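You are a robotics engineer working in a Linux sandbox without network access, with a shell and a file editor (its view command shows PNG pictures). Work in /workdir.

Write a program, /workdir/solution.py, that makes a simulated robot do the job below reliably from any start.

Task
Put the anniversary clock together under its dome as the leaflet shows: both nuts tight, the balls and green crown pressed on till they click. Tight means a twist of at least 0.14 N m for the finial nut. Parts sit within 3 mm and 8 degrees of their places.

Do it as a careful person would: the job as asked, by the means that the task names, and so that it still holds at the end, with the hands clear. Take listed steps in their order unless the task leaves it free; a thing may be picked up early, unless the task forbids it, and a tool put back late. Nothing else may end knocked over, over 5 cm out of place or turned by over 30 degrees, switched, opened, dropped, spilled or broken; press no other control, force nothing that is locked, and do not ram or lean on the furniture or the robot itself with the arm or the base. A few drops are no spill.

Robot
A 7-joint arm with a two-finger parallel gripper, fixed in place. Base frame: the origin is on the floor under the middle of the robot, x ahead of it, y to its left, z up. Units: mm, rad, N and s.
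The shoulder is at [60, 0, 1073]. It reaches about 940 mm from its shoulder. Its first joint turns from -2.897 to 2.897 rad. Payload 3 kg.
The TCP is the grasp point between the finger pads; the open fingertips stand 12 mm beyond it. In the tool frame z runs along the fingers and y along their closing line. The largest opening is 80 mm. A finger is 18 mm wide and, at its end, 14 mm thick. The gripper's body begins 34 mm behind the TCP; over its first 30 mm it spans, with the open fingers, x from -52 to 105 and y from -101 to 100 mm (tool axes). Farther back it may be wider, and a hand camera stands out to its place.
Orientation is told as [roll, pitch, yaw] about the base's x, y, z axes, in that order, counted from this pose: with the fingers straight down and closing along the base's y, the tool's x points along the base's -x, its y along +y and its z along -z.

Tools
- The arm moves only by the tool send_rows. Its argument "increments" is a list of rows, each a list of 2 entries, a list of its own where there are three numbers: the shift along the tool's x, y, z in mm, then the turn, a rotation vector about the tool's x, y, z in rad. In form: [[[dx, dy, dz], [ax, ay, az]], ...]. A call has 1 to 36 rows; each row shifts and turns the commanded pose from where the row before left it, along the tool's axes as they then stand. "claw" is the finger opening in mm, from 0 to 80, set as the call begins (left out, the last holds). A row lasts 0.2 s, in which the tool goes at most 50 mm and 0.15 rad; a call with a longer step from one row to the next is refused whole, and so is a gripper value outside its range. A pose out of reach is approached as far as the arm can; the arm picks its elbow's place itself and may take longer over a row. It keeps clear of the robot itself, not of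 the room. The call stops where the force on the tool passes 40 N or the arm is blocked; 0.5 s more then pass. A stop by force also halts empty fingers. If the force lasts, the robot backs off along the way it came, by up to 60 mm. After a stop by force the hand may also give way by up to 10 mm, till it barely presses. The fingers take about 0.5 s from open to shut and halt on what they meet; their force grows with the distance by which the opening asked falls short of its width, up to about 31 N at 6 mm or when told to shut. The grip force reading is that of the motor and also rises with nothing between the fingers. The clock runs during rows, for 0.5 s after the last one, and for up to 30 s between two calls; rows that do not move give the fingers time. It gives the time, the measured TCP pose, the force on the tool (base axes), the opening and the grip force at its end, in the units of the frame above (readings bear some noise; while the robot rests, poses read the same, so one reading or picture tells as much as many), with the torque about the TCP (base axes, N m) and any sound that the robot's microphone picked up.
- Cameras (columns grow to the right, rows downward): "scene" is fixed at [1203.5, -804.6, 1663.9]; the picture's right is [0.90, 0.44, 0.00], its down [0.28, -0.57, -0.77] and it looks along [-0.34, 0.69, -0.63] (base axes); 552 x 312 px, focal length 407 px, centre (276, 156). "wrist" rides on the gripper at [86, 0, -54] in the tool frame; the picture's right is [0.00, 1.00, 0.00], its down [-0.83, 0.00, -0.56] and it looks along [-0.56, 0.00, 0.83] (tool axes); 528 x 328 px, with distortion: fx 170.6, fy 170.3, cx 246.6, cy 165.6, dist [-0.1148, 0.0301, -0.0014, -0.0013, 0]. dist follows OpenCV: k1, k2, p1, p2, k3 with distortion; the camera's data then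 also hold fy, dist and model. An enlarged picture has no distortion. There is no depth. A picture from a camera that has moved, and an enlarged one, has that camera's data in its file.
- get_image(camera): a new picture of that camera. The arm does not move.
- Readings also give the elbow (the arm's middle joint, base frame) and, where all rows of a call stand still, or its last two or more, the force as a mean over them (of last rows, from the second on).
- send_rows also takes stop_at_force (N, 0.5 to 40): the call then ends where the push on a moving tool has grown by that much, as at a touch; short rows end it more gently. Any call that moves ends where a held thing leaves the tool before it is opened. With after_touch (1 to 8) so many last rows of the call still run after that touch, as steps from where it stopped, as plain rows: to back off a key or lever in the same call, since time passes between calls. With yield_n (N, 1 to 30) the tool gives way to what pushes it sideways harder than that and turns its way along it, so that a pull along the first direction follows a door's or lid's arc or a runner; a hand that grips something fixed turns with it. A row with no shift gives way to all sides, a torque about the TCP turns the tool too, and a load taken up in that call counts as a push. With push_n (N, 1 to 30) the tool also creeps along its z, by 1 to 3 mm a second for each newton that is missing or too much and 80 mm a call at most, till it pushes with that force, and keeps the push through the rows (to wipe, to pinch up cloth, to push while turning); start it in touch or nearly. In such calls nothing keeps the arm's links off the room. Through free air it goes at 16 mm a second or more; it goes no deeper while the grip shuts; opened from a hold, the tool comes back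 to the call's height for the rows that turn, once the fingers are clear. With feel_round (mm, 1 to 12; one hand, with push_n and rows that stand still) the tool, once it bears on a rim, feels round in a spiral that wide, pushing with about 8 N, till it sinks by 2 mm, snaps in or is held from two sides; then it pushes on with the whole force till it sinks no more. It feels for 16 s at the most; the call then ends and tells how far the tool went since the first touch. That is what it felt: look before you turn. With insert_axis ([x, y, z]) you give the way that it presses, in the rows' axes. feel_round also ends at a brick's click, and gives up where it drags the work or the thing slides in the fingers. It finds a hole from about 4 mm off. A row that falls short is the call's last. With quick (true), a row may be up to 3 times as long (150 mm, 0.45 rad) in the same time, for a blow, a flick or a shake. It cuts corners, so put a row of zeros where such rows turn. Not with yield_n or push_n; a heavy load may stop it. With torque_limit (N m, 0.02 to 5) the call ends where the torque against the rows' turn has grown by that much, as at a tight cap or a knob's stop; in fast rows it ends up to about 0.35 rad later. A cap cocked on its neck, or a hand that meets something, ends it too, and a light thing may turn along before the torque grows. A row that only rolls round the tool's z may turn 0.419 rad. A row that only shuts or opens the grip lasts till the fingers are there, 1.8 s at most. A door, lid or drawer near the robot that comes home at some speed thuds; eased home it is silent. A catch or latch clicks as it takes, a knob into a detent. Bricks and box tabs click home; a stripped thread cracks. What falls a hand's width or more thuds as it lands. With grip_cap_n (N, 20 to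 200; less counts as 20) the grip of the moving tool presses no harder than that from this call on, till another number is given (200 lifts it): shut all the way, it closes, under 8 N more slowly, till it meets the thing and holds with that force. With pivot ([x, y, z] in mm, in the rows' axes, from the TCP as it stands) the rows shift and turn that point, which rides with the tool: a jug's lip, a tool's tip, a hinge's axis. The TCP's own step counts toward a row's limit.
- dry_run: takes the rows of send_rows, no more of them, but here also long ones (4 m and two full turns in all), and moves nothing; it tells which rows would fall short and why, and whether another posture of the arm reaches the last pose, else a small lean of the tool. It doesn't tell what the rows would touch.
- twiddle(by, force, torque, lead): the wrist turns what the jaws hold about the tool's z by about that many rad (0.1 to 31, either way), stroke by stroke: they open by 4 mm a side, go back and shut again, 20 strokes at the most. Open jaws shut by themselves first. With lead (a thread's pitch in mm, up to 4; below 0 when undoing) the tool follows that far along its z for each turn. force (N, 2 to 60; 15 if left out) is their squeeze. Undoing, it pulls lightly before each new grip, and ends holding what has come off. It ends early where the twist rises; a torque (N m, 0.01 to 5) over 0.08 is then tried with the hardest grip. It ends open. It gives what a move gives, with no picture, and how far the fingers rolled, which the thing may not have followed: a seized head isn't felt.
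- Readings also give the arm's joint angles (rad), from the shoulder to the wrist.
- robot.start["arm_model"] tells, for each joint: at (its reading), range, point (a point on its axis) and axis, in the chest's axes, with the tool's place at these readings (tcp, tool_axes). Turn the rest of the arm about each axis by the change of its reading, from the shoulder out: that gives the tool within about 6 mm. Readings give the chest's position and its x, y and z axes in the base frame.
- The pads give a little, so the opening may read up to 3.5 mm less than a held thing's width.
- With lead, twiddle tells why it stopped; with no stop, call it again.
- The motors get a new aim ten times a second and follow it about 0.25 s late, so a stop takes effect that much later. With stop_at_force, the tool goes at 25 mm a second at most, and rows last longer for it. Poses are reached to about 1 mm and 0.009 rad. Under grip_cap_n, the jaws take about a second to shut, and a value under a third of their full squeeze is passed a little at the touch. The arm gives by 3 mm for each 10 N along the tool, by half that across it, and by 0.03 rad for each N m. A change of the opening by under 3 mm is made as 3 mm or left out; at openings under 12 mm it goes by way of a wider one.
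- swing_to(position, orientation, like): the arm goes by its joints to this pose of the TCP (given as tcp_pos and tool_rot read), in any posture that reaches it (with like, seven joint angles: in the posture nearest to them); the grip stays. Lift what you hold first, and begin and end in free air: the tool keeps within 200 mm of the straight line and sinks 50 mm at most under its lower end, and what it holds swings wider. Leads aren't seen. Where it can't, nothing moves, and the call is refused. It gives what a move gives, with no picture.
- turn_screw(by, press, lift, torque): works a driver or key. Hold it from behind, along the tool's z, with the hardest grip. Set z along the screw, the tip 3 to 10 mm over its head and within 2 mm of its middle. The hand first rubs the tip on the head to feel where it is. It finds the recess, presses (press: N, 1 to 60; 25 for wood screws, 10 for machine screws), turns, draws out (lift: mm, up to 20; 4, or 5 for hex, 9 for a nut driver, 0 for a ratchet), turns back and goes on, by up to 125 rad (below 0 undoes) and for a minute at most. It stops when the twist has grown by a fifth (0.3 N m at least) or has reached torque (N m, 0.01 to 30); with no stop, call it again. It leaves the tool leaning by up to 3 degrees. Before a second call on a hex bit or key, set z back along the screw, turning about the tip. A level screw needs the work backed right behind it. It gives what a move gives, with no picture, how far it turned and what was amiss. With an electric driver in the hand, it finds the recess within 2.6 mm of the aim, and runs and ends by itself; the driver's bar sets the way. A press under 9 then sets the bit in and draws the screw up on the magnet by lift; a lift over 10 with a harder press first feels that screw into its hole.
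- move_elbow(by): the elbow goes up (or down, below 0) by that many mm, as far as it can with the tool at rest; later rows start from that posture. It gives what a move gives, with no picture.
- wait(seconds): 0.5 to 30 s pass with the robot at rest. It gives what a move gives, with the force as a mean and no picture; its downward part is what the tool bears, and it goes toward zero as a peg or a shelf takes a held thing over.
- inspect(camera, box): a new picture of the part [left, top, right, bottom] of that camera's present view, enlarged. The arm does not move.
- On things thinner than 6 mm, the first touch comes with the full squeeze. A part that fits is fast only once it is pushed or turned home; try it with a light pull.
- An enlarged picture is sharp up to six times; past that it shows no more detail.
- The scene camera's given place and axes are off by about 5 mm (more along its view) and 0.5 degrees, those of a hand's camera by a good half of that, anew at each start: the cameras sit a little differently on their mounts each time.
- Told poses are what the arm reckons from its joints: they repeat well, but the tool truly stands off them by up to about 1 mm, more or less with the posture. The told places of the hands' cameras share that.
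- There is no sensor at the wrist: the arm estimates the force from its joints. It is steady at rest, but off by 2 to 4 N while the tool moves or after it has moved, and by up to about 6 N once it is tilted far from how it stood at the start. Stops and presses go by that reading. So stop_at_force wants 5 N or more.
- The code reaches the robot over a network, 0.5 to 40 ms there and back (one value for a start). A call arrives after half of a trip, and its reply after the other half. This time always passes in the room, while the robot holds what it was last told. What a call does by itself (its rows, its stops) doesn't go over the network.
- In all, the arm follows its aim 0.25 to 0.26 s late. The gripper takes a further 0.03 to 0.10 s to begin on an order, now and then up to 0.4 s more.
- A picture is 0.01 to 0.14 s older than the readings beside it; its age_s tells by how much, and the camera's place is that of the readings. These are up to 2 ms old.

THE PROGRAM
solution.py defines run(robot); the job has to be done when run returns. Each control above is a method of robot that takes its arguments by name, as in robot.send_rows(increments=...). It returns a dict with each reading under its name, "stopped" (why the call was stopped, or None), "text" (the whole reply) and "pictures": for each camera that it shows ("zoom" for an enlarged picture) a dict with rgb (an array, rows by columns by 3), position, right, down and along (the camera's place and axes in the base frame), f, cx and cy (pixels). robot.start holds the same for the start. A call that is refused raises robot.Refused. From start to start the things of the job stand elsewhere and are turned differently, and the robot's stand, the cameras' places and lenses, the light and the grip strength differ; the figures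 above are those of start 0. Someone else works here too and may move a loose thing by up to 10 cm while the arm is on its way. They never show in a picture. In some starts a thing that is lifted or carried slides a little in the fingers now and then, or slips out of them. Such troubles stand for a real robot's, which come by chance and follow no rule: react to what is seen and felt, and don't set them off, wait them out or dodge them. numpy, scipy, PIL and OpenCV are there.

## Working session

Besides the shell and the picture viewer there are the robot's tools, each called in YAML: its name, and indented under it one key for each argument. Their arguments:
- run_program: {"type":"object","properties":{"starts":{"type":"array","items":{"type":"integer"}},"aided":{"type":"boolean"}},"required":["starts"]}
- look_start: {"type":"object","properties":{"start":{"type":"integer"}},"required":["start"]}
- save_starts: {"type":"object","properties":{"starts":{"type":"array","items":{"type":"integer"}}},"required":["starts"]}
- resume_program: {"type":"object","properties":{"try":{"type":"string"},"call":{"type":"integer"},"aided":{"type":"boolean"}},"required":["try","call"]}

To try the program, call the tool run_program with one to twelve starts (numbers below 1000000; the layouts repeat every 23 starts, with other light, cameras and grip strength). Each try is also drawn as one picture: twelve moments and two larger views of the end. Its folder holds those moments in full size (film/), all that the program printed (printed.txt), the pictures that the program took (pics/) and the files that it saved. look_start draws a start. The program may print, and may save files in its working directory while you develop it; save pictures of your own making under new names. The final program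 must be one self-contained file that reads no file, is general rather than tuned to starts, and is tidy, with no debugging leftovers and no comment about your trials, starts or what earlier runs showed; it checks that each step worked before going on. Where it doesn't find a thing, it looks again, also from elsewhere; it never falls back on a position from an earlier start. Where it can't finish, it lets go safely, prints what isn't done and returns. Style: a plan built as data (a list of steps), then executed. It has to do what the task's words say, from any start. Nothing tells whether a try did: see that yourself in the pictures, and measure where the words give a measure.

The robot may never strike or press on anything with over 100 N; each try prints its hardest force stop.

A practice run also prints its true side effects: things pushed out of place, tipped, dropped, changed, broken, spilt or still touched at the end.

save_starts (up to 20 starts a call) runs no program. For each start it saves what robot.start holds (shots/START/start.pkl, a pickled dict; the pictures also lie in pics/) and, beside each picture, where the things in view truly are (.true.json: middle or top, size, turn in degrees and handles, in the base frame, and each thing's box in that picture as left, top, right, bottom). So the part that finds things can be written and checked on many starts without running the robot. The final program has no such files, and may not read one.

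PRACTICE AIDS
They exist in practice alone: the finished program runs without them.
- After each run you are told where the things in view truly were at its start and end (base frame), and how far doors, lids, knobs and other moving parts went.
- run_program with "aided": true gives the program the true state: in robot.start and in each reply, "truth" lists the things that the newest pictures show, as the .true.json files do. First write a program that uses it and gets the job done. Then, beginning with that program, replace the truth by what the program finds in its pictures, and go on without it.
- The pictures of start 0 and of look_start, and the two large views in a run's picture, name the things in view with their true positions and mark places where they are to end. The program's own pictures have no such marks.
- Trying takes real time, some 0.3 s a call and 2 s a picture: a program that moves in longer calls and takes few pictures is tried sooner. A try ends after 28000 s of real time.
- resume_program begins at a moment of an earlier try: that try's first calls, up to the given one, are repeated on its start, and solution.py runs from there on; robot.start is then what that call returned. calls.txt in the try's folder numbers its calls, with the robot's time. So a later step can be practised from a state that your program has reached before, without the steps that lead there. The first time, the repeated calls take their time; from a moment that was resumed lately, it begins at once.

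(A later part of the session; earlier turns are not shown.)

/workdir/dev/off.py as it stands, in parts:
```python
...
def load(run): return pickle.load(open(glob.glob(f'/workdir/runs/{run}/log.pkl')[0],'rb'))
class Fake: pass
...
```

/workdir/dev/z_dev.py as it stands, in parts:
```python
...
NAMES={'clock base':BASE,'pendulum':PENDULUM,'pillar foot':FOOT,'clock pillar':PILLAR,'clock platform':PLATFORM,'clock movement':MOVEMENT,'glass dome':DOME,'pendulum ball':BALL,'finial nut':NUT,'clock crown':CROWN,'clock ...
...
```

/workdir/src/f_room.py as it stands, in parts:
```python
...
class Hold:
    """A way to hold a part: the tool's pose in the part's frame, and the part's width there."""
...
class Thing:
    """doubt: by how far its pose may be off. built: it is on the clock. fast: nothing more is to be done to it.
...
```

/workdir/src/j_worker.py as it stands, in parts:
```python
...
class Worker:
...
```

```bash
cd /workdir && cat src/c_vision.py src/h_chart.py
```

```text
# ---------------------------------------------------------------------------
# Pictures, and fitting a shape to the edges in them
# ---------------------------------------------------------------------------

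EDGE_NOISE = 0.4
PICTURE_WORTH = 300


def sample(image, pixels):
    """The image read between its pixels at an array of (column, row) places."""
    flat = np.asarray(pixels, np.float32).reshape(-1, 2)
    width = 256
    padded = np.resize(flat, ((len(flat) // width + 1) * width, 2)).reshape(-1, width, 2)
    values = cv2.remap(image, padded, None, cv2.INTER_LINEAR, borderMode=cv2.BORDER_REPLICATE)
    return values.reshape(-1, *image.shape[2:])[:len(flat)].reshape(np.shape(pixels)[:-1] + image.shape[2:])


class View:
    """One picture with its camera, and the shapes (with their poses) that stand in its way."""

    def __init__(self, picture, mount_error=None, screens=()):
        self.rgb = np.asarray(picture["rgb"])
        self.size = np.array(self.rgb.shape[1::-1])
        axes = Rotation.from_matrix(np.array([picture[key] for key in ("right", "down", "along")]).T)
        self.told = frame(picture["position"], axes.as_matrix())
        self.pose = self.told if mount_error is None else self.told @ mount_error
        self.focal = np.array([picture["f"], picture.get("fy", picture["f"])], float)
        self.centre = np.array([picture["cx"], picture["cy"]], float) - 0.5
        self.bend = picture.get("dist")
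        self.screens = list(screens)
        logs = np.log(self.rgb.astype(np.float32) + 12)
        red, green, blue = cv2.split(logs)
        self.tones = cv2.merge([(red + green + blue) / 3, red - blue, 1.5 * (green - (red + blue) / 2)])
        self.fields = {}
        self.softened = functools.cache(lambda blur: cv2.GaussianBlur(self.tones, (0, 0), blur))

    @property
    def eye(self):
        return self.pose[:3, 3]

    def project(self, points):
        local = carry(inverse(self.pose), points)
        flat = local[..., :2] / np.maximum(local[..., 2:], 1.0)
        if self.bend is not None:
            flat = distorted(flat, self.bend)
        return flat * self.focal + self.centre

    def rays(self, pixels):
        wanted = (np.asarray(pixels, float) - self.centre) / self.focal
        flat = wanted
        for _ in range(12 if self.bend is not None else 0):
            flat = flat + wanted - distorted(flat, self.bend)
        return np.concatenate([flat, np.ones_like(flat[..., :1])], -1) @ self.pose[:3, :3].T

    def on_plane(self, pixels, height):
        """Where the rays through these pixels meet a level plane."""
        ways = self.rays(pixels)
        return self.eye + ways * (height - self.eye[2]) / np.minimum(ways[..., 2:], -1e-3)

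    def shows(self, pixels, border=3):
        return ((pixels >= border) & (pixels < self.size - 1 - border)).all(-1)

    def scale(self, point):
        """Pixels per mm at a point."""
        return float(self.focal[0] / max((point - self.eye) @ self.pose[:3, 2], 1.0))

    def edge_field(self, spread):
        """Each pixel's edge direction as a doubled angle, of length 1 on clear edges, spread out by some pixels."""
        spread = round(max(spread, 0.5) * 2) / 2
        if spread not in self.fields:
            soft = self.softened(1.0)
            gx, gy = (cv2.Sobel(soft, cv2.CV_32F, *order, scale=0.125) for order in ((1, 0), (0, 1)))
            power = (gx * gx + gy * gy).sum(2)
            floor = 6 * float(np.median(power)) + 1e-5
            edges = cv2.merge([(gx * gx - gy * gy).sum(2), 2 * (gx * gy).sum(2)]) / (power + floor)[..., None]
            self.fields[spread] = cv2.GaussianBlur(edges, (0, 0), spread)
        return self.fields[spread]

    def outline(self, shape, pose):
        """The points and directions of the shape's lines that this picture should show."""
        points, ways = shape.lines(pose, self.eye)
        keep = self.shows(self.project(points))
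        points, ways = points[keep], ways[keep]
        hidden = shape.hides(pose, points, self.eye)
        for screen, place in self.screens:
            hidden |= screen.hides(place, points, self.eye, 0.5)
        return points[~hidden], ways[~hidden]

    def across(self, points, ways):
        """The points' pixels, and the directions across their lines in the picture."""
        pixels = self.project(points)
        along = unit(self.project(points + 0.1 * ways) - pixels)
        return pixels, np.stack([-along[..., 1], along[..., 0]], -1)

    def edge_offsets(self, pixels, normals, reach):
        """How far along each normal the likeliest edge lies, and how much it is to be trusted."""
        stride = max(0.5, reach / 5)
        offsets = np.arange(-int(2.5 * reach / stride) - 3, int(2.5 * reach / stride) + 4) * stride
        soft = self.softened(round(max(0.7, 0.8 * stride), 1))
        lines = pixels[:, None] + normals[:, None] * offsets[None, :, None]
        beside = normals[:, None, ::-1] * (1, -1) * max(1.5, stride)
        profile = sum(sample(soft, lines + side * beside) for side in (-1, 0, 1)) / 3
        slope = np.linalg.norm(profile[:, 2:] - profile[:, :-2], axis=2)
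        offsets = offsets[1:-1]
        inner = slope[:, 1:-1]
        peaks = (inner >= slope[:, :-2]) & (inner > slope[:, 2:])
        best = np.argmax(peaks * np.sqrt(inner) * np.exp(-0.5 * (offsets[1:-1] / reach) ** 2), axis=1) + 1
        before, peak, after = (slope[np.arange(len(best)), best + k] for k in (-1, 0, 1))
        fine = np.clip(0.5 * (before - after) / np.minimum(before - 2 * peak + after, -1e-6), -1, 1)
        return offsets[best] + fine * stride, peak ** 2 / (peak ** 2 + (0.03 * stride) ** 2 + 0.01 ** 2)


def distorted(flat, bend):
    k1, k2, p1, p2 = bend[:4]
    x, y = flat[..., 0], flat[..., 1]
    square = np.minimum(x * x + y * y, 6.0)
    radial = 1 + k1 * square + k2 * square ** 2
    return np.stack([x * radial + 2 * p1 * x * y + p2 * (square + 2 * x * x),
                     y * radial + p1 * (square + 2 * y * y) + 2 * p2 * x * y], -1)


def doubled(normals):
    return np.stack([normals[..., 0] ** 2 - normals[..., 1] ** 2, 2 * normals[..., 0] * normals[..., 1]], -1)


def edge_support(shape, pose, views, shifts=np.zeros((1, 3)), spread=0.0):
    """For each shift of the pose, how well the shape's lines lie on edges in the pictures (0 to 1)."""
    total, count = np.zeros(len(shifts)), 0
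    for view in views:
        points, ways = view.outline(shape, pose)
        if len(points):
            pixels, normals = view.across(points, ways)
            middle = carry(pose, shape.middle)
            moved = pixels + (view.project(middle + shifts) - view.project(middle))[:, None]
            total += (sample(view.edge_field(spread * view.scale(middle)), moved) * doubled(normals)).sum((1, 2))
            count += len(points)
    return total / max(count, 1)


def best_match(shape, poses, views, shifts, spread):
    """The pose and shift, out of all pairs, whose lines lie best on edges. Later poses and far shifts count less."""
    leaning = 1 - 0.05 * (shifts ** 2).sum(1) / max((shifts ** 2).sum(1).max(), 1e-9)
    support = np.array([edge_support(shape, pose, views, shifts, spread) * leaning * (1 - 0.003 * rank)
                        for rank, pose in enumerate(poses)])
    row, column = np.unravel_index(np.argmax(support), support.shape)
    return shifted(poses[row], shifts[column])


def swung(pose, axis, about, step, count):
    """The pose, and copies of it turned by more and more steps to either side."""
    return [turned(pose, axis * step * k, about) for k in sorted(range(-count, count + 1), key=abs)]


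def edge_equations(view, shape, pose, outline, reach, about, worth):
    """Linear equations (rows, misses in mm, weights) for the small shift and turn that put lines on edges.
    Errors along a picture's edges go together, so it counts for no more than worth points."""
    points, ways = carry(pose, outline[0]), outline[1] @ pose[:3, :3].T
    pixels, normals = view.across(points, ways)
    scale = view.scale(carry(pose, shape.middle))
    offsets, trust = view.edge_offsets(pixels, normals, max(reach * scale, 1.0))
    slopes = np.stack([((view.project(points + 0.1 * axis) - pixels) * normals).sum(1) for axis in np.eye(3)], 1)
    slopes /= 0.1 * scale
    misses = offsets / scale
    weights = trust / (1 + (misses / max(0.6 * reach, 0.6 / scale)) ** 2) ** 2 * view.shows(pixels)
    return np.c_[slopes, np.cross(points - about, slopes)], misses, weights * min(1.0, worth / max(len(points), 1))


def damped_step(rows, misses, weights, gone):
    """Solve edge equations for unknowns that are expected to stay within 1 of where they began."""
    weighted = rows.T * weights / EDGE_NOISE ** 2
    return np.linalg.solve(weighted @ rows + np.eye(len(gone)), weighted @ misses - gone)


def own_outline(view, shape, pose):
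    points, ways = view.outline(shape, pose)
    return carry(inverse(pose), points), ways @ pose[:3, :3]


def refine(shape, pose, views, freedom, axes=np.eye(3), about=None, reaches=(1.2, 0.8, 0.5, 0.3),
           slips=None, slacks=None, worth=PICTURE_WORTH):
    """Fit the pose to the edges, and tell how well each picture then agrees. freedom: how far it may go along and
    about the given axes. Each picture may see it shifted by a slip of its own, of about that picture's slack."""
    count = len(views)
    slacks = np.repeat([0.01] * count if slacks is None else slacks, 3)
    basis = block_diag(np.kron(np.eye(2), axes) * freedom, np.diag(slacks))
    pivot = shape.middle if about is None else carry(inverse(pose), about)
    slips = np.zeros((count, 3)) if slips is None else np.array(slips)
    gone = np.r_[np.zeros(6), slips.ravel() / slacks]
    for reach in reaches:
        outlines = {index: own_outline(view, shape, shifted(pose, slips[index])) for index, view in enumerate(views)}
        outlines = {index: outline for index, outline in outlines.items() if len(outline[0]) > 5}
        for _ in range(3 if outlines else 0):
            about, equations = carry(pose, pivot), []
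            for index, outline in outlines.items():
                rows, misses, weights = edge_equations(views[index], shape, shifted(pose, slips[index]), outline,
                                                       reach, about, worth)
                equations.append((np.c_[rows, np.kron(np.eye(count)[index], rows[:, :3])] @ basis, misses, weights))
            step = damped_step(*joined(equations), gone)
            gone, step = gone + step, basis @ step
            pose, slips = shifted(turned(pose, step[3:6], about), step[:3]), slips + step[6:].reshape(-1, 3)
    return pose, [edge_support(shape, shifted(pose, slip), [view])[0] for view, slip in zip(views, slips)]


def own_slip(shape, pose, view, reach=2.0):
    """The small shift across its line of sight at which one picture shows the shape best."""
    shifts = flat_grid(reach, 0.25, *view.pose[:3, :2].T)
    return (best_match(shape, [pose], [view], shifts, 0.2) - pose)[:3, 3]


def rings_round(centres, axes, radius):
    """The points and directions of a circle round each centre, square to its axis."""
    first = unit(np.cross(axes, (0.6, 0.0, 0.8)))[:, None]
    second = np.cross(axes[:, None], first)
    cosine, sine = circle(1.0, 20).T[..., None]
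    return centres[:, None] + radius * (first * cosine + second * sine), second * cosine - first * sine


def hole_signs(view, centre, holes):
    """For each way that a ball's hole may point: how well each circle of its mouth lies on edges, and how dark it is."""
    edges, light = view.edge_field(0.3 * view.scale(centre)), view.softened(1.0)
    signs = []
    for radius, depth in BALL_MOUTH:
        pixels, normals = view.across(*rings_round(centre + holes * depth, holes, radius))
        signs.append((sample(edges, pixels) * doubled(normals)).sum(2).mean(1))
    flat, bore = (sample(light, view.project(rings_round(centre + holes * depth, holes, radius)[0]))[..., 0]
                  for radius, depth in ((5.0, 8.2), (1.5, 7.0)))
    return np.array(signs + [np.clip(np.percentile(flat, 25, axis=1) - np.median(bore, axis=1), -0.3, 0.8)])


def find_hole(pose, views):
    """The way that a tilted ball's hole most likely points, and how well the pictures that face it agree."""
    steps = np.arange(6000)
    heights = 1 - steps / len(steps) * 1.85
    holes = np.c_[np.c_[np.cos(2.39996 * steps), np.sin(2.39996 * steps)] * np.sqrt(1 - heights ** 2)[:, None], heights]
    signs, weight = np.zeros((len(BALL_MOUTH) + 1, len(holes))), np.full(len(holes), 0.15)
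    for view in views:
        centre = carry(pose, BALL_SHAPE.middle) + own_slip(LOOSE_BALL_SHAPE, pose, view, 3.0)
        facing = holes @ unit(view.eye - centre) - 0.2
        seen = facing > 0
        signs[:, seen] += facing[seen] * hole_signs(view, centre, holes[seen])
        weight[seen] += facing[seen]
    support = (signs[:-1].mean(0) + signs[:-1].min(0) + signs[-1]) / 2 / weight
    return holes[np.argmax(support)], support.max()


# ---------------------------------------------------------------------------
# Finding things on the table by their colours
# ---------------------------------------------------------------------------

# Each colour's tones (light, warm, green) beside the table's, and their spread.
COLOURS = {"table": ((-0.1, 0.0, 0.0), (0.3, 0.06, 0.04)),
           "pale": ((0.3, 0.27, 0.03), (0.5, 0.12, 0.04)),
           "wood": ((0.3, 0.69, 0.12), (0.25, 0.13, 0.04)),
           "brass": ((-0.3, 1.05, 0.3), (0.4, 0.3, 0.12)),
           "green": ((-0.5, 0.15, 0.37), (0.4, 0.24, 0.12))}


def table_tones(views):
    tones = np.concatenate([view.tones[::8, ::8].reshape(-1, 3) for view in views])
    return np.median(tones[tones[:, 1] < np.percentile(tones[:, 1], 15) + 0.1], axis=0)


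def colour_shares(view, reference):
    """For each colour, how likely each pixel is to show it. Shiny parts may mirror other colours."""
    tones = view.softened(1.0) - reference.astype(np.float32)
    likely = {name: (1 + (((tones - np.float32(mean)) / np.float32(spread)) ** 2).sum(2) / 4) ** -3.5 / np.prod(spread)
              for name, (mean, spread) in COLOURS.items()}
    total = sum(likely.values())
    shares = {name: np.float32(value / total) for name, value in likely.items()}
    ground = shares["table"] + shares["wood"]
    for name in ("brass", "green"):
        shares[name] = 0.6 * shares[name] + 0.4 * (1 - ground)
    return dict(shares, any=1 - shares["table"], ground=ground)


class Chart:
    """Level maps, at any height, of the colours that some enlarged pictures show round a point of the table."""

    CELL = 3.0

    def __init__(self, views, reference, table):
        self.views, self.shares = views, [colour_shares(view, reference) for view in views]
        self.clear = [np.ones(view.rgb.shape[:2], np.float32) for view in views]
        self.covered, seen = set(), []
        for view, shares, clear in zip(views, self.shares, self.clear):
            for shape, pose in view.screens:
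                self.blank(view, clear, shape, pose)
            seen.append(view.on_plane(8 * np.argwhere((shares["table"] * clear)[::8, ::8].T > 0.7), table))
        low, high = np.percentile(np.concatenate(seen), (0.2, 99.8), axis=0).clip(-1200, 1200)
        self.origin = np.array([low[0] - 30, low[1] - 30, table])
        self.size = tuple(int((span + 60) / self.CELL) for span in (high - low)[:2])

    @staticmethod
    def blank(view, clear, shape, pose):
        for hull in shape.hulls:
            corners = cv2.convexHull(np.int32(np.clip(view.project(carry(pose, hull)), -2e4, 2e4)))
            cv2.fillConvexPoly(clear, corners, 0.0)
            cv2.polylines(clear, [corners], True, 0.0, 5)

    def cover(self, things):
        """Leave known things out of the maps, but for those that others may show on or through."""
        for thing in things:
            if thing not in self.covered and thing.kind not in (BOARD, REST, DOME):
                self.covered.add(thing)
                for view, clear in zip(self.views, self.clear):
                    view.screens.append((thing.kind.shape, thing.pose))
                    self.blank(view, clear, thing.kind.shape, thing.pose)

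    def layer(self, colour, height):
        """For each cell at this height, the share of the pictures in which it has the colour."""
        total = np.zeros((*self.size[::-1], 2), np.float32)
        for view, shares, clear in zip(self.views, self.shares, self.clear):
            corners = view.on_plane(grid([0, view.size[0]], [0, view.size[1]]), self.origin[2] + height)
            corners = np.clip((corners - self.origin)[:, :2] / self.CELL, 0, self.size).astype(int)
            (left, top), (right, bottom) = corners.min(0), corners.max(0)
            if right > left and bottom > top:
                lens = np.array([[view.focal[0], 0, view.centre[0]], [0, view.focal[1], view.centre[1]], [0, 0, 1]])
                first = self.origin + (left * self.CELL, top * self.CELL, height)
                mapping = lens @ view.pose[:3, :3].T @ np.c_[X * self.CELL, Y * self.CELL, first - view.eye]
                total[top:bottom, left:right] += cv2.warpPerspective(
                    cv2.merge([shares[colour] * clear, clear]), mapping, (int(right - left), int(bottom - top)),
                    flags=cv2.INTER_LINEAR | cv2.WARP_INVERSE_MAP)
        return total[..., 0] / np.maximum(total[..., 1], 0.5)

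    def bare_points(self):
        """Points of the table that are bare for some way round."""
        bare = cv2.erode(np.uint8(self.layer("table", 0) > 0.45), np.ones((25, 25)), borderValue=0)
        return self.origin + np.argwhere(bare[::10, ::10].T) @ np.array([X, Y]) * 10 * self.CELL

    def stencil(self, kind, pose, height):
        """Weights for the cells in the shape's section at this height, and for those in a band round it."""
        cells = int(kind.shape.radius / self.CELL) + 5
        steps = np.arange(-cells, cells + 1) * self.CELL
        points = grid(steps, steps, [height])
        if kind is DOME:
            outside = np.abs(np.hypot(*points.T[:2]) - DOME_SHAPE.high[0] + 1) - 2
        elif kind is LEAFLET:
            along, behind, _ = carry(inverse(pose), points).T
            outside = np.where(behind < 15, np.maximum(np.abs(along) - LEAFLET_SHAPE.high[0], -behind), np.inf)
        else:
            outside = kind.shape.outside(pose, points)
        return [np.float32(zone / max(zone.sum(), 1)).reshape(len(steps), -1).T
                for zone in (outside < 0, (outside > 3) & (outside < 10))]

    def sites(self, kind, boards):
        """The likeliest places for things of this kind, each as how well its colour fits and the poses worth a try."""
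        colours = kind.colour, "ground" if kind.holds and kind.colour != "any" else "table"
        cells = grid(*[np.arange(size) * self.CELL for size in self.size], [BOARD_TOP / 2]) + self.origin
        on_board = np.zeros(self.size[::-1], bool)
        for board in boards:
            on_board |= (BOARD_SHAPE.outside(board.pose, cells, 0) < 0).reshape(self.size).T

        @functools.cache
        def layer(colour, height):
            low = self.layer(colour, height)
            return np.where(on_board, self.layer(colour, height + BOARD_TOP), low) if boards else low

        choices, maps = [], []
        for rest in kind.rests:
            for poses in yaw_groups(kind, rest):
                pose = poses[len(poses) // 2]
                top = Thing(kind, pose).corners[:, 2].max()
                heights = kind.sections or ([8] if top < 25 else [3, round(0.5 * top), round(0.9 * top)])
                maps.append(sum(cv2.filter2D(layer(colour, height), -1, weights, borderType=cv2.BORDER_CONSTANT)
                                for height in heights
                                for colour, weights in zip(colours, self.stencil(kind, pose, height))) / len(heights) - 1)
                choices.append(poses)
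        maps = np.array(maps)
        best, found = maps.max(0), []
        while len(found) < kind.count + 4 and best.max() > 0.55 * (found[kind.count - 1][0] if len(found) >= kind.count else 0.1):
            row, column = np.unravel_index(np.argmax(best), best.shape)
            place = self.origin + np.array([column, row, 0]) * self.CELL
            fits = maps[:, max(row - 1, 0):row + 2, max(column - 1, 0):column + 2].max((1, 2))
            found.append((best[row, column], [shifted(pose, place) for poses, fit in zip(choices, fits)
                                              if fit > 0.8 * fits.max() for pose in poses]))
            cv2.circle(best, (int(column), int(row)), int(max(0.8 * kind.shape.radius, 15) / self.CELL), -1.0, -1)
        return found

    def views_of(self, thing):
        """The pictures that show most of a thing, and how many whole pictures of it they come to."""
        points = carry(thing.pose, thing.kind.shape.skin[::7])
        shares = np.array([(view.shows(view.project(points)) * sample(clear, view.project(points))).mean()
                           for view, clear in zip(self.views, self.clear)])
        order = np.argsort(-shares * [view.scale(thing.middle) ** 0.3 for view in self.views])
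        order = order[(np.cumsum(shares[order]) < 3.2) & (shares[order] > 0.3 * shares.max())]
        return [self.views[index] for index in order], shares[order].sum()


def yaw_groups(kind, rest):
    """A resting thing's poses at all its different headings, in groups that look much alike from afar."""
    turns = kind.turns if rest is UPRIGHT else 1
    if turns == ROUND:
        return [[resting(kind.shape, rest)]]
    reach = np.linalg.norm(Thing(kind, resting(kind.shape, rest)).corners[:, :2], axis=1).max()
    groups = int(np.clip(reach / 2, 12, 60) / turns + 0.5)
    steps = groups * int(np.ceil(2 * np.pi * max(reach, 15) / (5 * turns * groups)))
    return np.reshape([resting(kind.shape, frame(turn=Z * 2 * np.pi * k / (turns * steps)) @ rest)
                       for k in range(steps)], (groups, -1, 4, 4))


def props_under(part, things):
    """The board or the rest, where the part may lie on it."""
    return [prop for prop in things if prop.kind in (BOARD, REST) and part.kind.pinch_at
            and distance_from(prop, [part.middle])[0] < part.kind.shape.radius + 3]


def identify(kind, poses, views, props):
    """The pose, near one of the given ones or on a prop above it, that suits the edges best, and how well."""
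    shape = kind.shape
    loose = 1.0 * (bool(props) and kind is PLATFORM)
    lifts = np.arange(0, 20, 3.0) if loose else [0] + [BOARD_TOP for prop in props if prop.kind is BOARD]
    shifts = np.concatenate([flat_grid(6 + 0.15 * min(shape.radius, 50), 1.5) + Z * lift for lift in lifts])
    support = np.array([edge_support(shape, pose, views, shifts, 1.0) for pose in poses])
    tries = []
    for row in np.argsort(-support.max(1))[:3]:
        pose = shifted(poses[row], shifts[np.argmax(support[row])])
        spin = 0.1 * (kind.turns < ROUND or pose[2, 2] < 0.9)
        tries.append(refine(shape, pose, views, [3, 3, 4 * loose, 0.2 * loose, 0.2 * loose, spin],
                            reaches=(4.0, 2.0, 1.0, 0.6)[1 - int(loose or kind is LEAFLET):], worth=25)[0])
    return max(((edge_support(shape, pose, views)[0], pose) for pose in tries), key=lambda pair: pair[0])


def candidates(chart, kind, room):
    """Things of this kind that the chart may show, each with a score from its colour and its edges."""
    found = []
    for fit, poses in chart.sites(kind, room.all(BOARD)):
        guess = Thing(kind, poses[0])
        views, sightings = chart.views_of(guess)
        support, pose = identify(kind, poses, views, props_under(guess, room.standing()))
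        found.append((support * min(sightings, 2) / 2 + fit, Thing(kind, pose, doubt=4.0)))
    return found


def overlap(first, second):
    """Whether two things would stand in one another."""
    small, large = sorted((first, second), key=lambda thing: thing.kind.shape.radius)
    if gap(small.middle, large.middle) < 12 and not {small.kind, large.kind} & {BOARD, REST}:
        return True
    return (large.kind.shape.outside(large.pose, carry(small.pose, small.kind.shape.skin)) < -1).mean() > 0.15


SEARCH_ROUNDS = ((LEAFLET, BASE, BOARD, DOME), (REST, MOVEMENT), (PLATFORM, PENDULUM, PILLAR), (CROWN, NUT, FOOT, BALL))


def search(chart, room, wanted, least):
    """Add to the room what it lacks of the wanted kinds and scores well enough in the chart, large things first."""
    for kinds in SEARCH_ROUNDS:
        chart.cover(room.standing())
        found = [entry for kind in room.missing(kinds) if kind in wanted for entry in candidates(chart, kind, room)]
        for score, thing in sorted(found, key=lambda entry: -entry[0]):
            if score > least and room.missing([thing.kind]) and not any(overlap(thing, other) for other in room.standing()):
                room.things.append(thing)
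```

```bash
cd /workdir && cat dev/z_dev.py dev/resume.py dev/tt.sh dev/sub.py dev/off.py dev/build.sh; ls; ls tries | tail -12
```

```text
# ======================= dev only =======================
import time, traceback, pickle
NAMES={'clock base':BASE,'pendulum':PENDULUM,'pillar foot':FOOT,'clock pillar':PILLAR,'clock platform':PLATFORM,'clock movement':MOVEMENT,'glass dome':DOME,'pendulum ball':BALL,'finial nut':NUT,'clock crown':CROWN,'clock parts board':BOARD,'platform rest':REST,'clock leaflet':LEAFLET}
DEV={'truth':[], 'f':None, 'n':0, 'pics':0}
def note(*a):
    DEV['f'].write('   # '+' '.join(str(np.round(x,2).tolist()) if isinstance(x,(np.ndarray,float,np.floating)) else str(x) for x in a)+'\n');DEV['f'].flush()
class Traced:
    def __init__(s,robot):
        s.r=robot;s.start=robot.start;s.Refused=robot.Refused;DEV['f']=s.f=open('trace.txt','w');s.n=0
    def __getattr__(s,name):
        def call(**k):
            s.n+=1;DEV['n']=s.n
            try: r=getattr(s.r,name)(**k)
            except s.Refused as e:
                s.f.write(f'{s.n} {name} REFUSED {e}\n');s.f.flush();raise
            if 'truth' in r: DEV['truth']=r['truth']
            DEV['pics']+=len(r.get('pictures',{}))
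            a={x:(len(y) if x=='increments' else np.round(y,2).tolist() if isinstance(y,(list,float)) else y) for x,y in k.items() if x not in('position','orientation','like')}
            skip=('clock','tcp_pos','tool_rot','force:','wrist_torque','grip_','joint','elbow','chest','stops so far','mean force','truth')
            extra=[l[:200] for l in r['text'].split('\n') if not l.startswith(skip)] if 'tcp_pos' in r else f"pic{DEV['pics']}"
            s.f.write(f"{s.n} {name} {a} -> {r.get('clock','')} {r.get('tcp_pos','')} {r.get('tool_rot','')} F{r.get('force','')} w{r.get('grip_width','')} {extra}\n");s.f.flush()
            return r
        return call
def versus(thing):
    """error of the thing's middle against the truth"""
    name=[n for n,k in NAMES.items() if k.name==thing.kind.name][0];k=NAMES[name]
    c=[t for t in DEV['truth'] if t['name']==name]
    if not c: return ''
    m=carry(thing.pose,k.shape.middle+(Z*.7 if k is BALL else 0));t=min(c,key=lambda t:np.linalg.norm(np.array(t['centre'])-m))
    return f"ERR {np.round(m-t['centre'],1).tolist()} tilt {np.degrees(thing.tilt):.0f}/{t['tilt']} yaw {np.degrees(heading(thing.pose[:3,0])):.0f}/{t['yaw']}"
def wrap(cls,name,after):
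    old=getattr(cls,name)
    def new(s,*a,**k):
        t=time.process_time()
        try: r=old(s,*a,**k)
        except Trouble as e:
            note(name,'TROUBLE',e);raise
        after(s,r,time.process_time()-t,*a,**k);return r
    setattr(cls,name,new)
_refine=refine
def refine(*a,**k):
    r=_refine(*a,**k);DEV['support']=np.array(r[1]);return r
SHAPES={id(v):k for k,v in list(globals().items()) if isinstance(v,Shape)};SHAPES.update({id(FINGERS[s]):f'FINGERS[{s}]' for s in (-1,1)})
LOG=[]
_look=Eyes.look_at
def look(s,thing,*a):
    v=_look(s,thing,*a);v.call=DEV['n']
    LOG.append(dict(call=v.call,pose=v.pose,tool=s.camera.tool_in(v),screens=[(SHAPES[id(sh)],p) for sh,p in v.screens],kind=thing.kind.name,prior=thing.pose,built=thing.built,held=thing is s.room.held,
        members=[(m.kind.name,m.pose) for m in thing.members],truth=DEV['truth'],why=traceback.extract_stack()[-2].name,table=s.room.table))
    return v
Eyes.look_at=look
wrap(Eyes,'update',lambda s,r,t,th,views:note('update',th.kind.name,len(views),r,DEV.get('support'),th.pose[:3,3],versus(th)))
wrap(Eyes,'check_held',lambda s,r,t:note('held',s.room.held.kind.name,DEV.get('support'),'in tool',inverse(s.room.grasp.pose)[:3,3],inverse(s.room.grasp.pose)[:3,2],versus(s.room.held)))
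wrap(Eyes,'height_over',lambda s,r,t,p,*a:note('height',p.kind.name,r,versus(p)))
wrap(Eyes,'survey',lambda s,r,t:[note('survey',t,'table',s.room.table,'mount',s.camera.error[:3,3],1000*turn_between(np.eye(4),s.camera.error))]+[note('  ',x.kind.name,x.middle) for x in s.room.things])
wrap(Planner,'move',lambda s,r,t,th,*a:note('move',th.kind.name,f'{t:.1f}s',r and ('cost',round(float(r.cost),2),'slide',r.seat.slide,'open',r.take.opening,r.put.opening,'take z',r.take.pose[:3,2].round(2).tolist(),'put z',r.put.pose[:3,2].round(2).tolist(),'in tool',inverse(r.hold.pose)[:3,3].round(1).tolist())))
wrap(Worker,'lower',lambda s,r,t,*a:note('lower ->',r,versus(s.room.held)))
wrap(Worker,'feel_on',lambda s,r,t,*a:note('feel ->',r,s.room.held.kind.name,s.arm.pose[:2,3]-a[0][:2,3]))
wrap(Eyes,'hole_of',lambda s,r,t,b:note('hole',r,versus(b)))
STATES={}
def snapshot(w,tag):
    r=w.room;enc=lambda t:dict(kind=t.kind.name,**{k:v for k,v in vars(t).items() if k not in('kind','members')})
    STATES[DEV['n']]=dict(tag=tag,things=[enc(t) for t in r.things],lost=[enc(t) for t in r.lost],held=r.things.index(r.held) if r.held else None,
        grasp=r.grasp and vars(r.grasp).copy(),table=r.table,bare=r.bare_points,error=w.camera.error,mounts=list(w.camera.mounts),sector=w.eyes.sector,aim=w.arm.aim,
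        reply={k:v for k,v in w.arm.reply.items() if k not in('pictures','truth')},start={k:v for k,v in w.arm.robot.start.items() if k not in('pictures','truth')},truth=DEV['truth'])
def restore(w,S):
    K={k.name:k for k in NAMES.values()};dec=lambda d:Thing(**dict(d,kind=K[d['kind']]));r=w.room
    r.things=[dec(d) for d in S['things']];r.lost=[dec(d) for d in S['lost']];r.held=None if S['held'] is None else r.things[S['held']]
    r.grasp=S['grasp'] and Hold(**S['grasp']);r.table=S['table'];r.bare_points=S['bare'];w.camera.error=S['error'];w.camera.mounts=S['mounts'];w.eyes.sector=S['sector'];w.arm.aim=S['aim']
_regain=Worker.regain
def regain(s):
    snapshot(s,DEV.get('step'));note('STATE',DEV['n']);return _regain(s)
Worker.regain=regain
_carry_out=carry_out
def carry_out(worker,name,*a):
    note('=====',name);t=time.time();c=time.process_time();DEV['worker']=worker;DEV['step']=name
    r=_carry_out(worker,name,*a)
    note('end',name,r,f'{time.time()-t:.0f}s real {time.process_time()-c:.0f}s cpu')
    return r
_print=print
def print(*a):
    note('PRINT',*a)
    if not str(a[0]).startswith('done'): _print(f"[{DEV['n']}]",*a)
_run=run
RESUME=None
def resumed(robot):
    """RESUME=(state, number of steps)"""
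    S,count=RESUME
    pics={c:robot.get_image(camera=c)['pictures'][c] for c in('scene','wrist')}
    robot.start={**S['start'],**S['reply'],'pictures':pics}
    w=Worker(robot);restore(w,S);i=[p[0] for p in PLAN].index(S['tag'])
    for step in PLAN[i:i+count]:
        if not carry_out(w,*step): break
def run(robot):
    t=time.time()
    try: (resumed if RESUME else _run)(Traced(robot))
    except Exception: _print(traceback.format_exc()[-1500:]);note(traceback.format_exc())
    pickle.dump(LOG,open('looks.pkl','wb'));pickle.dump(STATES,open('states.pkl','wb'))
    _print(f"calls {DEV['n']} pics {DEV['pics']} real {time.time()-t:.0f}s cpu {time.process_time():.0f}s")
import sys,pickle,glob,subprocess,base64,zlib
run,call,count=sys.argv[1],int(sys.argv[2]),int(sys.argv[3])
S=pickle.load(open(glob.glob(f'/workdir/runs/{run}*')[0]+'/states.pkl','rb'))[call]
open('/tmp/z_res.py','w').write(f"import base64,zlib\nRESUME=(pickle.loads(zlib.decompress(base64.b64decode({base64.b64encode(zlib.compress(pickle.dumps(S)))!r}))),{count})\n")
subprocess.run(['/workdir/dev/build.sh','dev/z_dev.py','/tmp/z_res.py']);print(S['tag'])
#!/bin/bash
# tt.sh run from to : trace between two calls without pictures and swings
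f=$(ls -d /workdir/runs/$1*|head -1)/trace.txt
awk -v a=$2 -v b=$3 '/^[0-9]/{n=$1} n>=a&&n<=b' $f | grep -v "inspect\|get_image" | grep -v "${4:-swing_to.*\[\]$}" | sed "s/'increments': /n/; s/'stop_at_force'/saf/; s/send_rows //; s/ \[\]$//; s/, /,/g" | cut -c1-${W:-210}
def sub(f,a,b,n=1):
    f='/workdir/'+f;s=open(f).read();assert a in s,(f,a);open(f,'w').write(s.replace(a,b,n))
def cut(f,start,end,new):
    """replace from start up to (not including) end"""
    f='/workdir/'+f;s=open(f).read();i=s.index(start);j=s.index(end,i+1) if end else len(s);open(f,'w').write(s[:i]+new+s[j:])
import json,glob,sys,os,pickle
from PIL import Image
for f in sorted(glob.glob('/workdir/src/[a-y]_*.py')): exec(open(f).read())
from scipy.spatial import cKDTree
np.set_printoptions(precision=2,suppress=True,linewidth=170)
def pic(run,n):
    f=glob.glob(f'/workdir/runs/{run}*/pics/{n:03d}_*.png')[0]
    d=json.load(open(f[:-4]+'.json'));d['rgb']=np.array(Image.open(f).convert('RGB'));return d
def draw(view,items,k=2,crop=None,flip=False):
    im=cv2.resize(view.rgb,None,fx=k,fy=k,interpolation=cv2.INTER_CUBIC);allp=[]
    for sh,pose in items:
        p,_=view.outline(sh,pose);px=(view.project(p)+.5)*k-.5;allp.append(px)
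        for u,v in px: cv2.circle(im,(int(u*8),int(v*8)),6,(255,0,255),-1,cv2.LINE_AA,3)
    if crop is not None and len(np.concatenate(allp)):
        a=np.concatenate(allp);lo=np.maximum(a.min(0)-crop,0).astype(int);hi=(a.max(0)+crop).astype(int)
        im=im[lo[1]:hi[1],lo[0]:hi[0]]
    return im[::-1,::-1] if flip else im
def sheet(ims,out='/workdir/pics/m.png',W=1700):
    x=y=h=0;pos=[]
    for im in ims:
        if x+im.shape[1]>W and x: x=0;y+=h;h=0
        pos.append((x,y));x+=im.shape[1];h=max(h,im.shape[0])
    S=np.zeros((y+h,max(p[0]+i.shape[1] for p,i in zip(pos,ims)),3),np.uint8)
    for (x,y),im in zip(pos,ims): S[y:y+im.shape[0],x:x+im.shape[1]]=im
    Image.fromarray(S).save(out)
def fit_params(build,x0,sig,reaches=(1.5,0.8,0.4,0.25),its=2):
    """build(x)->list of (view,shape,pose,mount)"""
    names=list(x0);x=np.array([x0[n] for n in names],float);xs=x.copy();sg=np.array([sig.get(n,sig.get('*',2.0)) for n in names])
    free=[i for i in range(len(x)) if sg[i]>0]
    B=lambda x:build(dict(zip(names,x)))
    def lines(x,occl):
        out=[]
        for v,sh,pose,m in B(x):
            v.pose=v.told@m
            p,w=v.outline(sh,pose) if occl else sh.lines(pose,v.eye)
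            out.append((v,)+v.across(p,w)+(v.scale(carry(pose,sh.middle)),p))
        return out
    for reach in reaches:
      for _ in range(its):
        obs=[]
        for v,px,n,sc,p in lines(x,True):
            o,t=v.edge_offsets(px,n,max(1,reach*sc));obs.append((px+n*o[:,None],t/(1+(o/sc/max(.6*reach,.6/sc))**2)**2,p,n))
        def res(x):
            r=[]
            for (v,px,n,sc,p),(e,w,p0,n0) in zip(lines(x,False),obs):
                i=cKDTree(np.c_[p,np.abs(n)*.5]).query(np.c_[p0,np.abs(n0)*.5])[1];nn=n[i]*np.sign((n[i]*n0).sum(1))[:,None]
                r.append(((e-px[i])*nn).sum(1)/sc*np.sqrt(w))
            return np.concatenate(r)
        r0=res(x);J=[]
        for i in free:
            h=min(sg[i]*0.02,0.05);y=x.copy();y[i]+=h;d=(res(y)-r0)/h;J.append(d*sg[i])
        J=np.array(J).T/0.3
        H=J.T@J+np.eye(len(free))
        x[free]+=sg[free]*np.linalg.solve(H,-J.T@r0/0.3-(x-xs)[free]/sg[free])
    sd=np.sqrt(np.diag(np.linalg.inv(H)))*sg[free]
    print('rms',np.sqrt((r0**2).sum()/sum(o[1].sum() for o in obs)),' '.join(f'{names[i]}={x[i]:.4g}({s:.1g})' for i,s in zip(free,sd)))
    B(x);lines(x,False)
    return dict(zip(names,x))
def mount(p): return frame([p['mx'],p['my'],p['mz']],[p['ma'],p['mb'],p['mc']])
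M0=dict(mx=0,my=0,mz=0,ma=0,mb=0,mc=0);MS=dict(mx=3,my=3,mz=3,ma=.006,mb=.006,mc=.006)
def hough(views,pose,rr,zz,k=4):
    out=np.zeros((len(zz),len(rr)));ring=circle(1,90)
    for v in views:
        F=v.edge_field(0.7)
        for i,z in enumerate(zz):
            P=np.concatenate([ring[None]*rr[:,None,None],np.full((len(rr),90,1),z)],2).reshape(-1,3)
            Wd=np.tile(np.c_[-ring[:,1],ring[:,0],np.zeros(90)],(len(rr),1))
            px,n=v.across(carry(pose,P),Wd@pose[:3,:3].T)
            s=(sample(F,px)*np.c_[n[:,0]**2-n[:,1]**2,2*n[:,0]*n[:,1]]).sum(1)*v.shows(px)
            out[i]+=np.maximum(s,0).reshape(len(rr),90).mean(1)
    return out
def side(view,pose,rmax,z0,z1,k=12,grid=5):
    """picture resampled on the plane through the lathe axis that faces the eye"""
    ax=pose[:3,2];e=unit(np.cross(ax,view.eye-pose[:3,3]))
    r,z=np.meshgrid(np.arange(-rmax,rmax,1/k),np.arange(z1,z0,-1/k))
    im=sample(view.rgb,view.project(pose[:3,3]+r[...,None]*e+z[...,None]*ax)).copy()
    im=(255*(im/255.)**.7).astype(np.uint8)
    for g in np.arange(-200,300,grid):
        if -rmax<=g<rmax: im[::4,int(round((g+rmax)*k))]=(0,255,255)
        if z0<g<=z1: im[int(round((z1-g)*k)),::4]=(0,255,255);cv2.putText(im,str(g),(0,int((z1-g)*k)),0,.35,(255,255,0))
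    return im
def load(run): return pickle.load(open(glob.glob(f'/workdir/runs/{run}/log.pkl')[0],'rb'))
class Fake: pass
def truth_pose(t,shape):
    R=Rotation.from_euler('ZY',[t['yaw'],t['tilt']],degrees=True).as_matrix()
    return frame(np.array(t['centre'])-R@shape.middle,R)
def fake_camera(D):
    r=Fake();r.start=D['start'];arm=Arm(r);cam=Camera(r,arm)
    cam.mounts+=[inverse(d['T'])@View(d).told for d in D['log'] if 'wide' in d['tag']]
    for d in D['log']:
        if d['tag']=='finger':
            v=View(d)
            for side,f in FINGER_LINES.items():
                pose=cam.tool_in(v)@frame(Y*side*d['g']/2)
                if v.shows(v.project(carry(pose,f.middle))): cam.finger_sightings.append((View(d),f,pose))
    return cam
exec(open('/workdir/dev/aid.py').read())
import re
def pc(run,call):
    """the picture taken by a traced call"""
    d=glob.glob(f'/workdir/runs/{run}*')[0]
    k=[int(l.split('pic')[-1]) for l in open(d+'/trace.txt') if l.startswith(f'{call} ')][0]
    fs=sorted([f for f in glob.glob(d+'/pics/*.png') if not os.path.basename(f).startswith('000')],key=lambda f:int(os.path.basename(f).split('_')[0]))
    f=fs[k-1];p=json.load(open(f[:-4]+'.json'));p['rgb']=np.array(Image.open(f).convert('RGB'));return p
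def show(run,calls,W=1600,k=1):
    ims=[]
    for n in calls:
        im=cv2.resize(pc(run,n)['rgb'],None,fx=k,fy=k,interpolation=cv2.INTER_AREA);cv2.putText(im,str(n),(4,16),0,.6,(255,0,255),2);ims.append(im)
    sheet(ims,W=W)
KINDS={k.name:k for k in NAMES.values()}
def looks(run):
    return pickle.load(open(glob.glob(f'/workdir/runs/{run}*')[0]+'/looks.pkl','rb'))
def view_of(run,L):
    v=View(pc(run,L['call']));v.pose=L['pose'];v.screens=[(eval(n),p) for n,p in L['screens']];return v
def true_of(L):
    k=KINDS[L['kind']];name=[n for n,x in NAMES.items() if x is k][0];m=carry(L['prior'],k.shape.middle)
    c=[t for t in L['truth'] if t['name']==name]
    return min(c,key=lambda t:np.linalg.norm(np.array(t['centre'])-m)) if c else None
#!/bin/bash
# build.sh [extra files]: concatenates src into solution.py
cd /workdir; cat src/[a-z]_*.py "$@" > solution.py; python3 -m py_compile solution.py
__pycache__
dev
mont.py
pics
runs
shots
show_truth.py
solution.py
src
start0
tr.pyls: cannot access 'tries': No such file or directory
```

```bash
cd /workdir && cat >> dev/off.py <<'EOF'
def state(run,call):
    """a Worker restored from a saved state (no robot)"""
    d=glob.glob(f'/workdir/runs/{run}*')[0]
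    SS=pickle.load(open(d+'/states.pkl','rb'));S=SS[call]
    pics={}
    for c in('scene','wrist'):
        f=f'/workdir/start0/pics/000_{c}.png';p=json.load(open(f[:-4]+'.json'));p['rgb']=np.array(Image.open(f).convert('RGB'));pics[c]=p
    r=Fake();r.start={**S['start'],**S['reply'],'pictures':pics}
    w=Worker(r);K={k.name:k for k in NAMES.values()};dec=lambda d:Thing(**dict(d,kind=K[d['kind']]));r=w.room
    r.things=[dec(d) for d in S['things']];r.lost=[dec(d) for d in S['lost']];r.held=None if S['held'] is None else r.things[S['held']]
    r.grasp=S['grasp'] and Hold(**S['grasp']);r.table=S['table'];r.bare_points=S['bare'];w.camera.error=S['error'];w.camera.mounts=S['mounts'];w.eyes.sector=S['sector'];w.arm.aim=S['aim'];w.S=S
    return w
EOF
ls runs | tail -8; for r in 037_start0 037_start1 037_start2 037_start3 037_start4 037_start11; do echo == $r; grep -c . runs/$r/trace.txt; grep "STATE\|PRINT" runs/$r/trace.txt | tr -d '\n' | sed 's/   # //g; s/STATE/ S/g; s/PRINT/ /g' | cut -c1-1800; echo; done
```

```text
037_start11
037_start13
037_start15
037_start2
037_start20
037_start3
037_start4
037_start7
== 037_start0
1429
 S 0  done: find the parts S 44  done: make room round the base S 107  trouble (put the pendulum on the centre pin): the fingers did not get hold of the pendulum S 127  trouble (put the pendulum on the centre pin): the pendulum is not where it was S 136  done: put the pendulum on the centre pin S 213  trouble (press ball 1 onto the pendulum): the ball did not go on S 295  done: press ball 1 onto the pendulum S 342  done: press ball 2 onto the pendulum S 391  done: press ball 3 onto the pendulum S 464  done: press ball 4 onto the pendulum S 520  done: square the pendulum S 530  done: put foot 1 on its rod S 564  done: put foot 2 on its rod S 601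  done: put pillar 1 on its rod S 643  done: put pillar 2 on its rod S 673  trouble (lay the platform on the pillars): the platform is not where it was S 705  done: lay the platform on the pillars S 757  trouble (screw nut 1 tight): the nut is not on the clock S 793  trouble (screw nut 1 tight): the arm was stopped on its way (None) S 840  trouble (screw nut 1 tight): the arm was stopped on its way (None) S 889  trouble (screw nut 1 tight): the arm was stopped on its way (None) S 939  trouble (screw nut 1 tight): the arm was stopped on its way (None) S 989  trouble (screw nut 1 tight): the arm was stopped on its way (None) S 1039  trouble (screw nut 1 tight): the arm was stopped on its way (None) S 1089  trouble (screw nut 1 tight): the arm was stopped on its way (None)  not done: screw nut 1 tight; screw nut 2 tight; stand the movement on the platform; press the crown onto the movement; set the dome over the clock; stand clear

== 037_start1
877
 S 0  done: find the parts S 41  done: make room round the base S 41  done: put the pendulum on the centre pin S 71  done: press ball 1 onto the pendulum S 114  done: press ball 2 onto the pendulum S 144  done: press ball 3 onto the pendulum S 210  done: press ball 4 onto the pendulum S 263  done: square the pendulum S 271  done: put foot 1 on its rod S 313  done: put foot 2 on its rod S 349  done: put pillar 1 on its rod S 386  done: put pillar 2 on its rod S 418  done: lay the platform on the pillars S 448  trouble (screw nut 1 tight): the nut is not where it was S 464  done: screw nut 1 tight S 567  trouble (screw nut 2 tight): the arm was stopped on its way (stopped in row 16: the force on the tool passed its limit at 53 N (the readings are from after the stop); the commanded pose is now the measured one) S 604  trouble (screw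 nut 2 tight): there is no clear way for the arm S 604  trouble (screw nut 2 tight): there is no clear way for the arm S 604  trouble (screw nut 2 tight): there is no clear way for the arm S 604  trouble (screw nut 2 tight): there is no clear way for the arm S 604  trouble (screw nut 2 tight): there is no clear way for the arm S 604  trouble (screw nut 2 tight): there is no clear way for the arm S 604  trouble (screw nut 2 tight): there is no clear way for the arm  could not stand clear: there is no clear way for the arm  not done: screw nut 2 tight; stand the movement on the platform; press the crown onto the movement; set the dome over the clock; stand clear

== 037_start2
3200
 S 0  done: find the parts S 41  done: make room round the base S 68  trouble (put the pendulum on the centre pin): the pendulum is not where it was S 80  done: put the pendulum on the centre pin S 153  done: press ball 1 onto the pendulum S 205  done: press ball 2 onto the pendulum S 255  done: press ball 3 onto the pendulum S 320  trouble (press ball 4 onto the pendulum): the ball did not go on S 654  trouble (press ball 4 onto the pendulum): the ball did not go on S 990  trouble (press ball 4 onto the pendulum): the ball did not go on S 1319  trouble (press ball 4 onto the pendulum): the ball did not go on S 1658  trouble (press ball 4 onto the pendulum): the ball slipped out of the fingers S 1993  trouble (press ball 4 onto the pendulum): the ball did not go on S 2350  trouble (press ball 4 onto the pendulum): the ball did not go on S 2684  trouble (press ball 4 onto the pendulum): the arm was stopped on its way (the held thing left the tool; the commanded pose is now the measured one)  could not stand clear: the ball slipped out of the fingers  not done: press ball 4 onto the pendulum; square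 the pendulum; put foot 1 on its rod; put foot 2 on its rod; put pillar 1 on its rod; put pillar 2 on its rod; lay the platform on the pillars; screw nut 1 tight; screw nut 2 tight; stand the movement on the platform; press the crown onto the movement; set the dome over the clock; stand clear

== 037_start3
1085
 S 0  done: find the parts S 40  done: make room round the base S 65  done: put the pendulum on the centre pin S 97  done: press ball 1 onto the pendulum S 144  done: press ball 2 onto the pendulum S 195  done: press ball 3 onto the pendulum S 261  done: press ball 4 onto the pendulum S 314  done: square the pendulum S 326  trouble (put foot 1 on its rod): the foot is not where it was S 340  done: put foot 1 on its rod S 397  done: put foot 2 on its rod S 433  done: put pillar 1 on its rod S 467  done: put pillar 2 on its rod S 499  trouble (lay the platform on the pillars): the fingers did not get hold of the platform S 522  trouble (lay the platform on the pillars): the platform is not where it was S 537  done: lay the platform on the pillars S 588  done: screw nut 1 tight S 648  trouble (screw nut 2 tight): the nut is not on the clock S 686  trouble (screw nut 2 tight): there is no view of the nut S 735  trouble (screw nut 2 tight): there is no view of the nut S 741  trouble (screw nut 2 tight): there is no view of the nut S 747  trouble (screw nut 2 tight): there is no view of the nut S 753  trouble (screw nut 2 tight): there is no view of the nut S 759  trouble (screw nut 2 tight): there is no view of the nut S 765  trouble (screw nut 2 tight): there is no view of the nut  not done: screw nut 2 tight; stand the movement on the platform; press the crown onto the movement; set the dome over the clock; stand clear

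== 037_start4
2138
 S 0  done: find the parts S 40  done: make room round the base S 95  done: put the pendulum on the centre pin S 161  trouble (press ball 1 onto the pendulum): the ball did not go on S 242  done: press ball 1 onto the pendulum S 288  trouble (press ball 2 onto the pendulum): the ball slipped out of the fingers S 313  trouble (press ball 2 onto the pendulum): the ball did not go on S 644  trouble (press ball 2 onto the pendulum): the ball did not go on S 954  trouble (press ball 2 onto the pendulum): the ball slipped out of the fingers S 1149  trouble (press ball 2 onto the pendulum): the ball did not go on S 1477  trouble (press ball 2 onto the pendulum): the ball slipped out of the fingers S 1618  trouble (press ball 2 onto the pendulum): the arm was stopped on its way (the held thing left the tool; the commanded pose is now the measured one) S 1779  trouble (press ball 2 onto the pendulum): the ball slipped out of the fingers  not done: press ball 2 onto the pendulum; press ball 3 onto the pendulum; press ball 4 onto the pendulum; square the pendulum; put foot 1 on its rod; put foot 2 on its rod; put pillar 1 on its rod; put pillar 2 on its rod; lay the platform on the pillars; screw nut 1 tight; screw nut 2 tight; stand the movement on the platform; press the crown onto the movement; set the dome over the clock; stand clear

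== 037_start11
1125
 S 0  done: find the parts S 40  trouble (make room round the base): the pendulum is not where it was S 49  done: make room round the base S 68  done: put the pendulum on the centre pin S 97  done: press ball 1 onto the pendulum S 148  done: press ball 2 onto the pendulum S 194  done: press ball 3 onto the pendulum S 256  done: press ball 4 onto the pendulum S 309  done: square the pendulum S 330  done: put foot 1 on its rod S 365  done: put foot 2 on its rod S 403  done: put pillar 1 on its rod S 436  done: put pillar 2 on its rod S 466  done: lay the platform on the pillars S 502  trouble (screw nut 1 tight): the nut is not on the clock S 543  trouble (screw nut 1 tight): the arm was stopped on its way (None) S 590  trouble (screw nut 1 tight): the arm was stopped on its way (None) S 640  trouble (screw nut 1 tight): the arm was stopped on its way (None) S 689  trouble (screw nut 1 tight): the arm was stopped on its way (None) S 739  trouble (screw nut 1 tight): the arm was stopped on its way (None) S 789  trouble (screw nut 1 tight): the arm was stopped on its way (None) S 839  trouble (screw nut 1 tight): the arm was stopped on its way (None)  not done: screw nut 1 tight; screw nut 2 tight; stand the movement on the platform; press the crown onto the movement; set the dome over the clock; stand clear
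```

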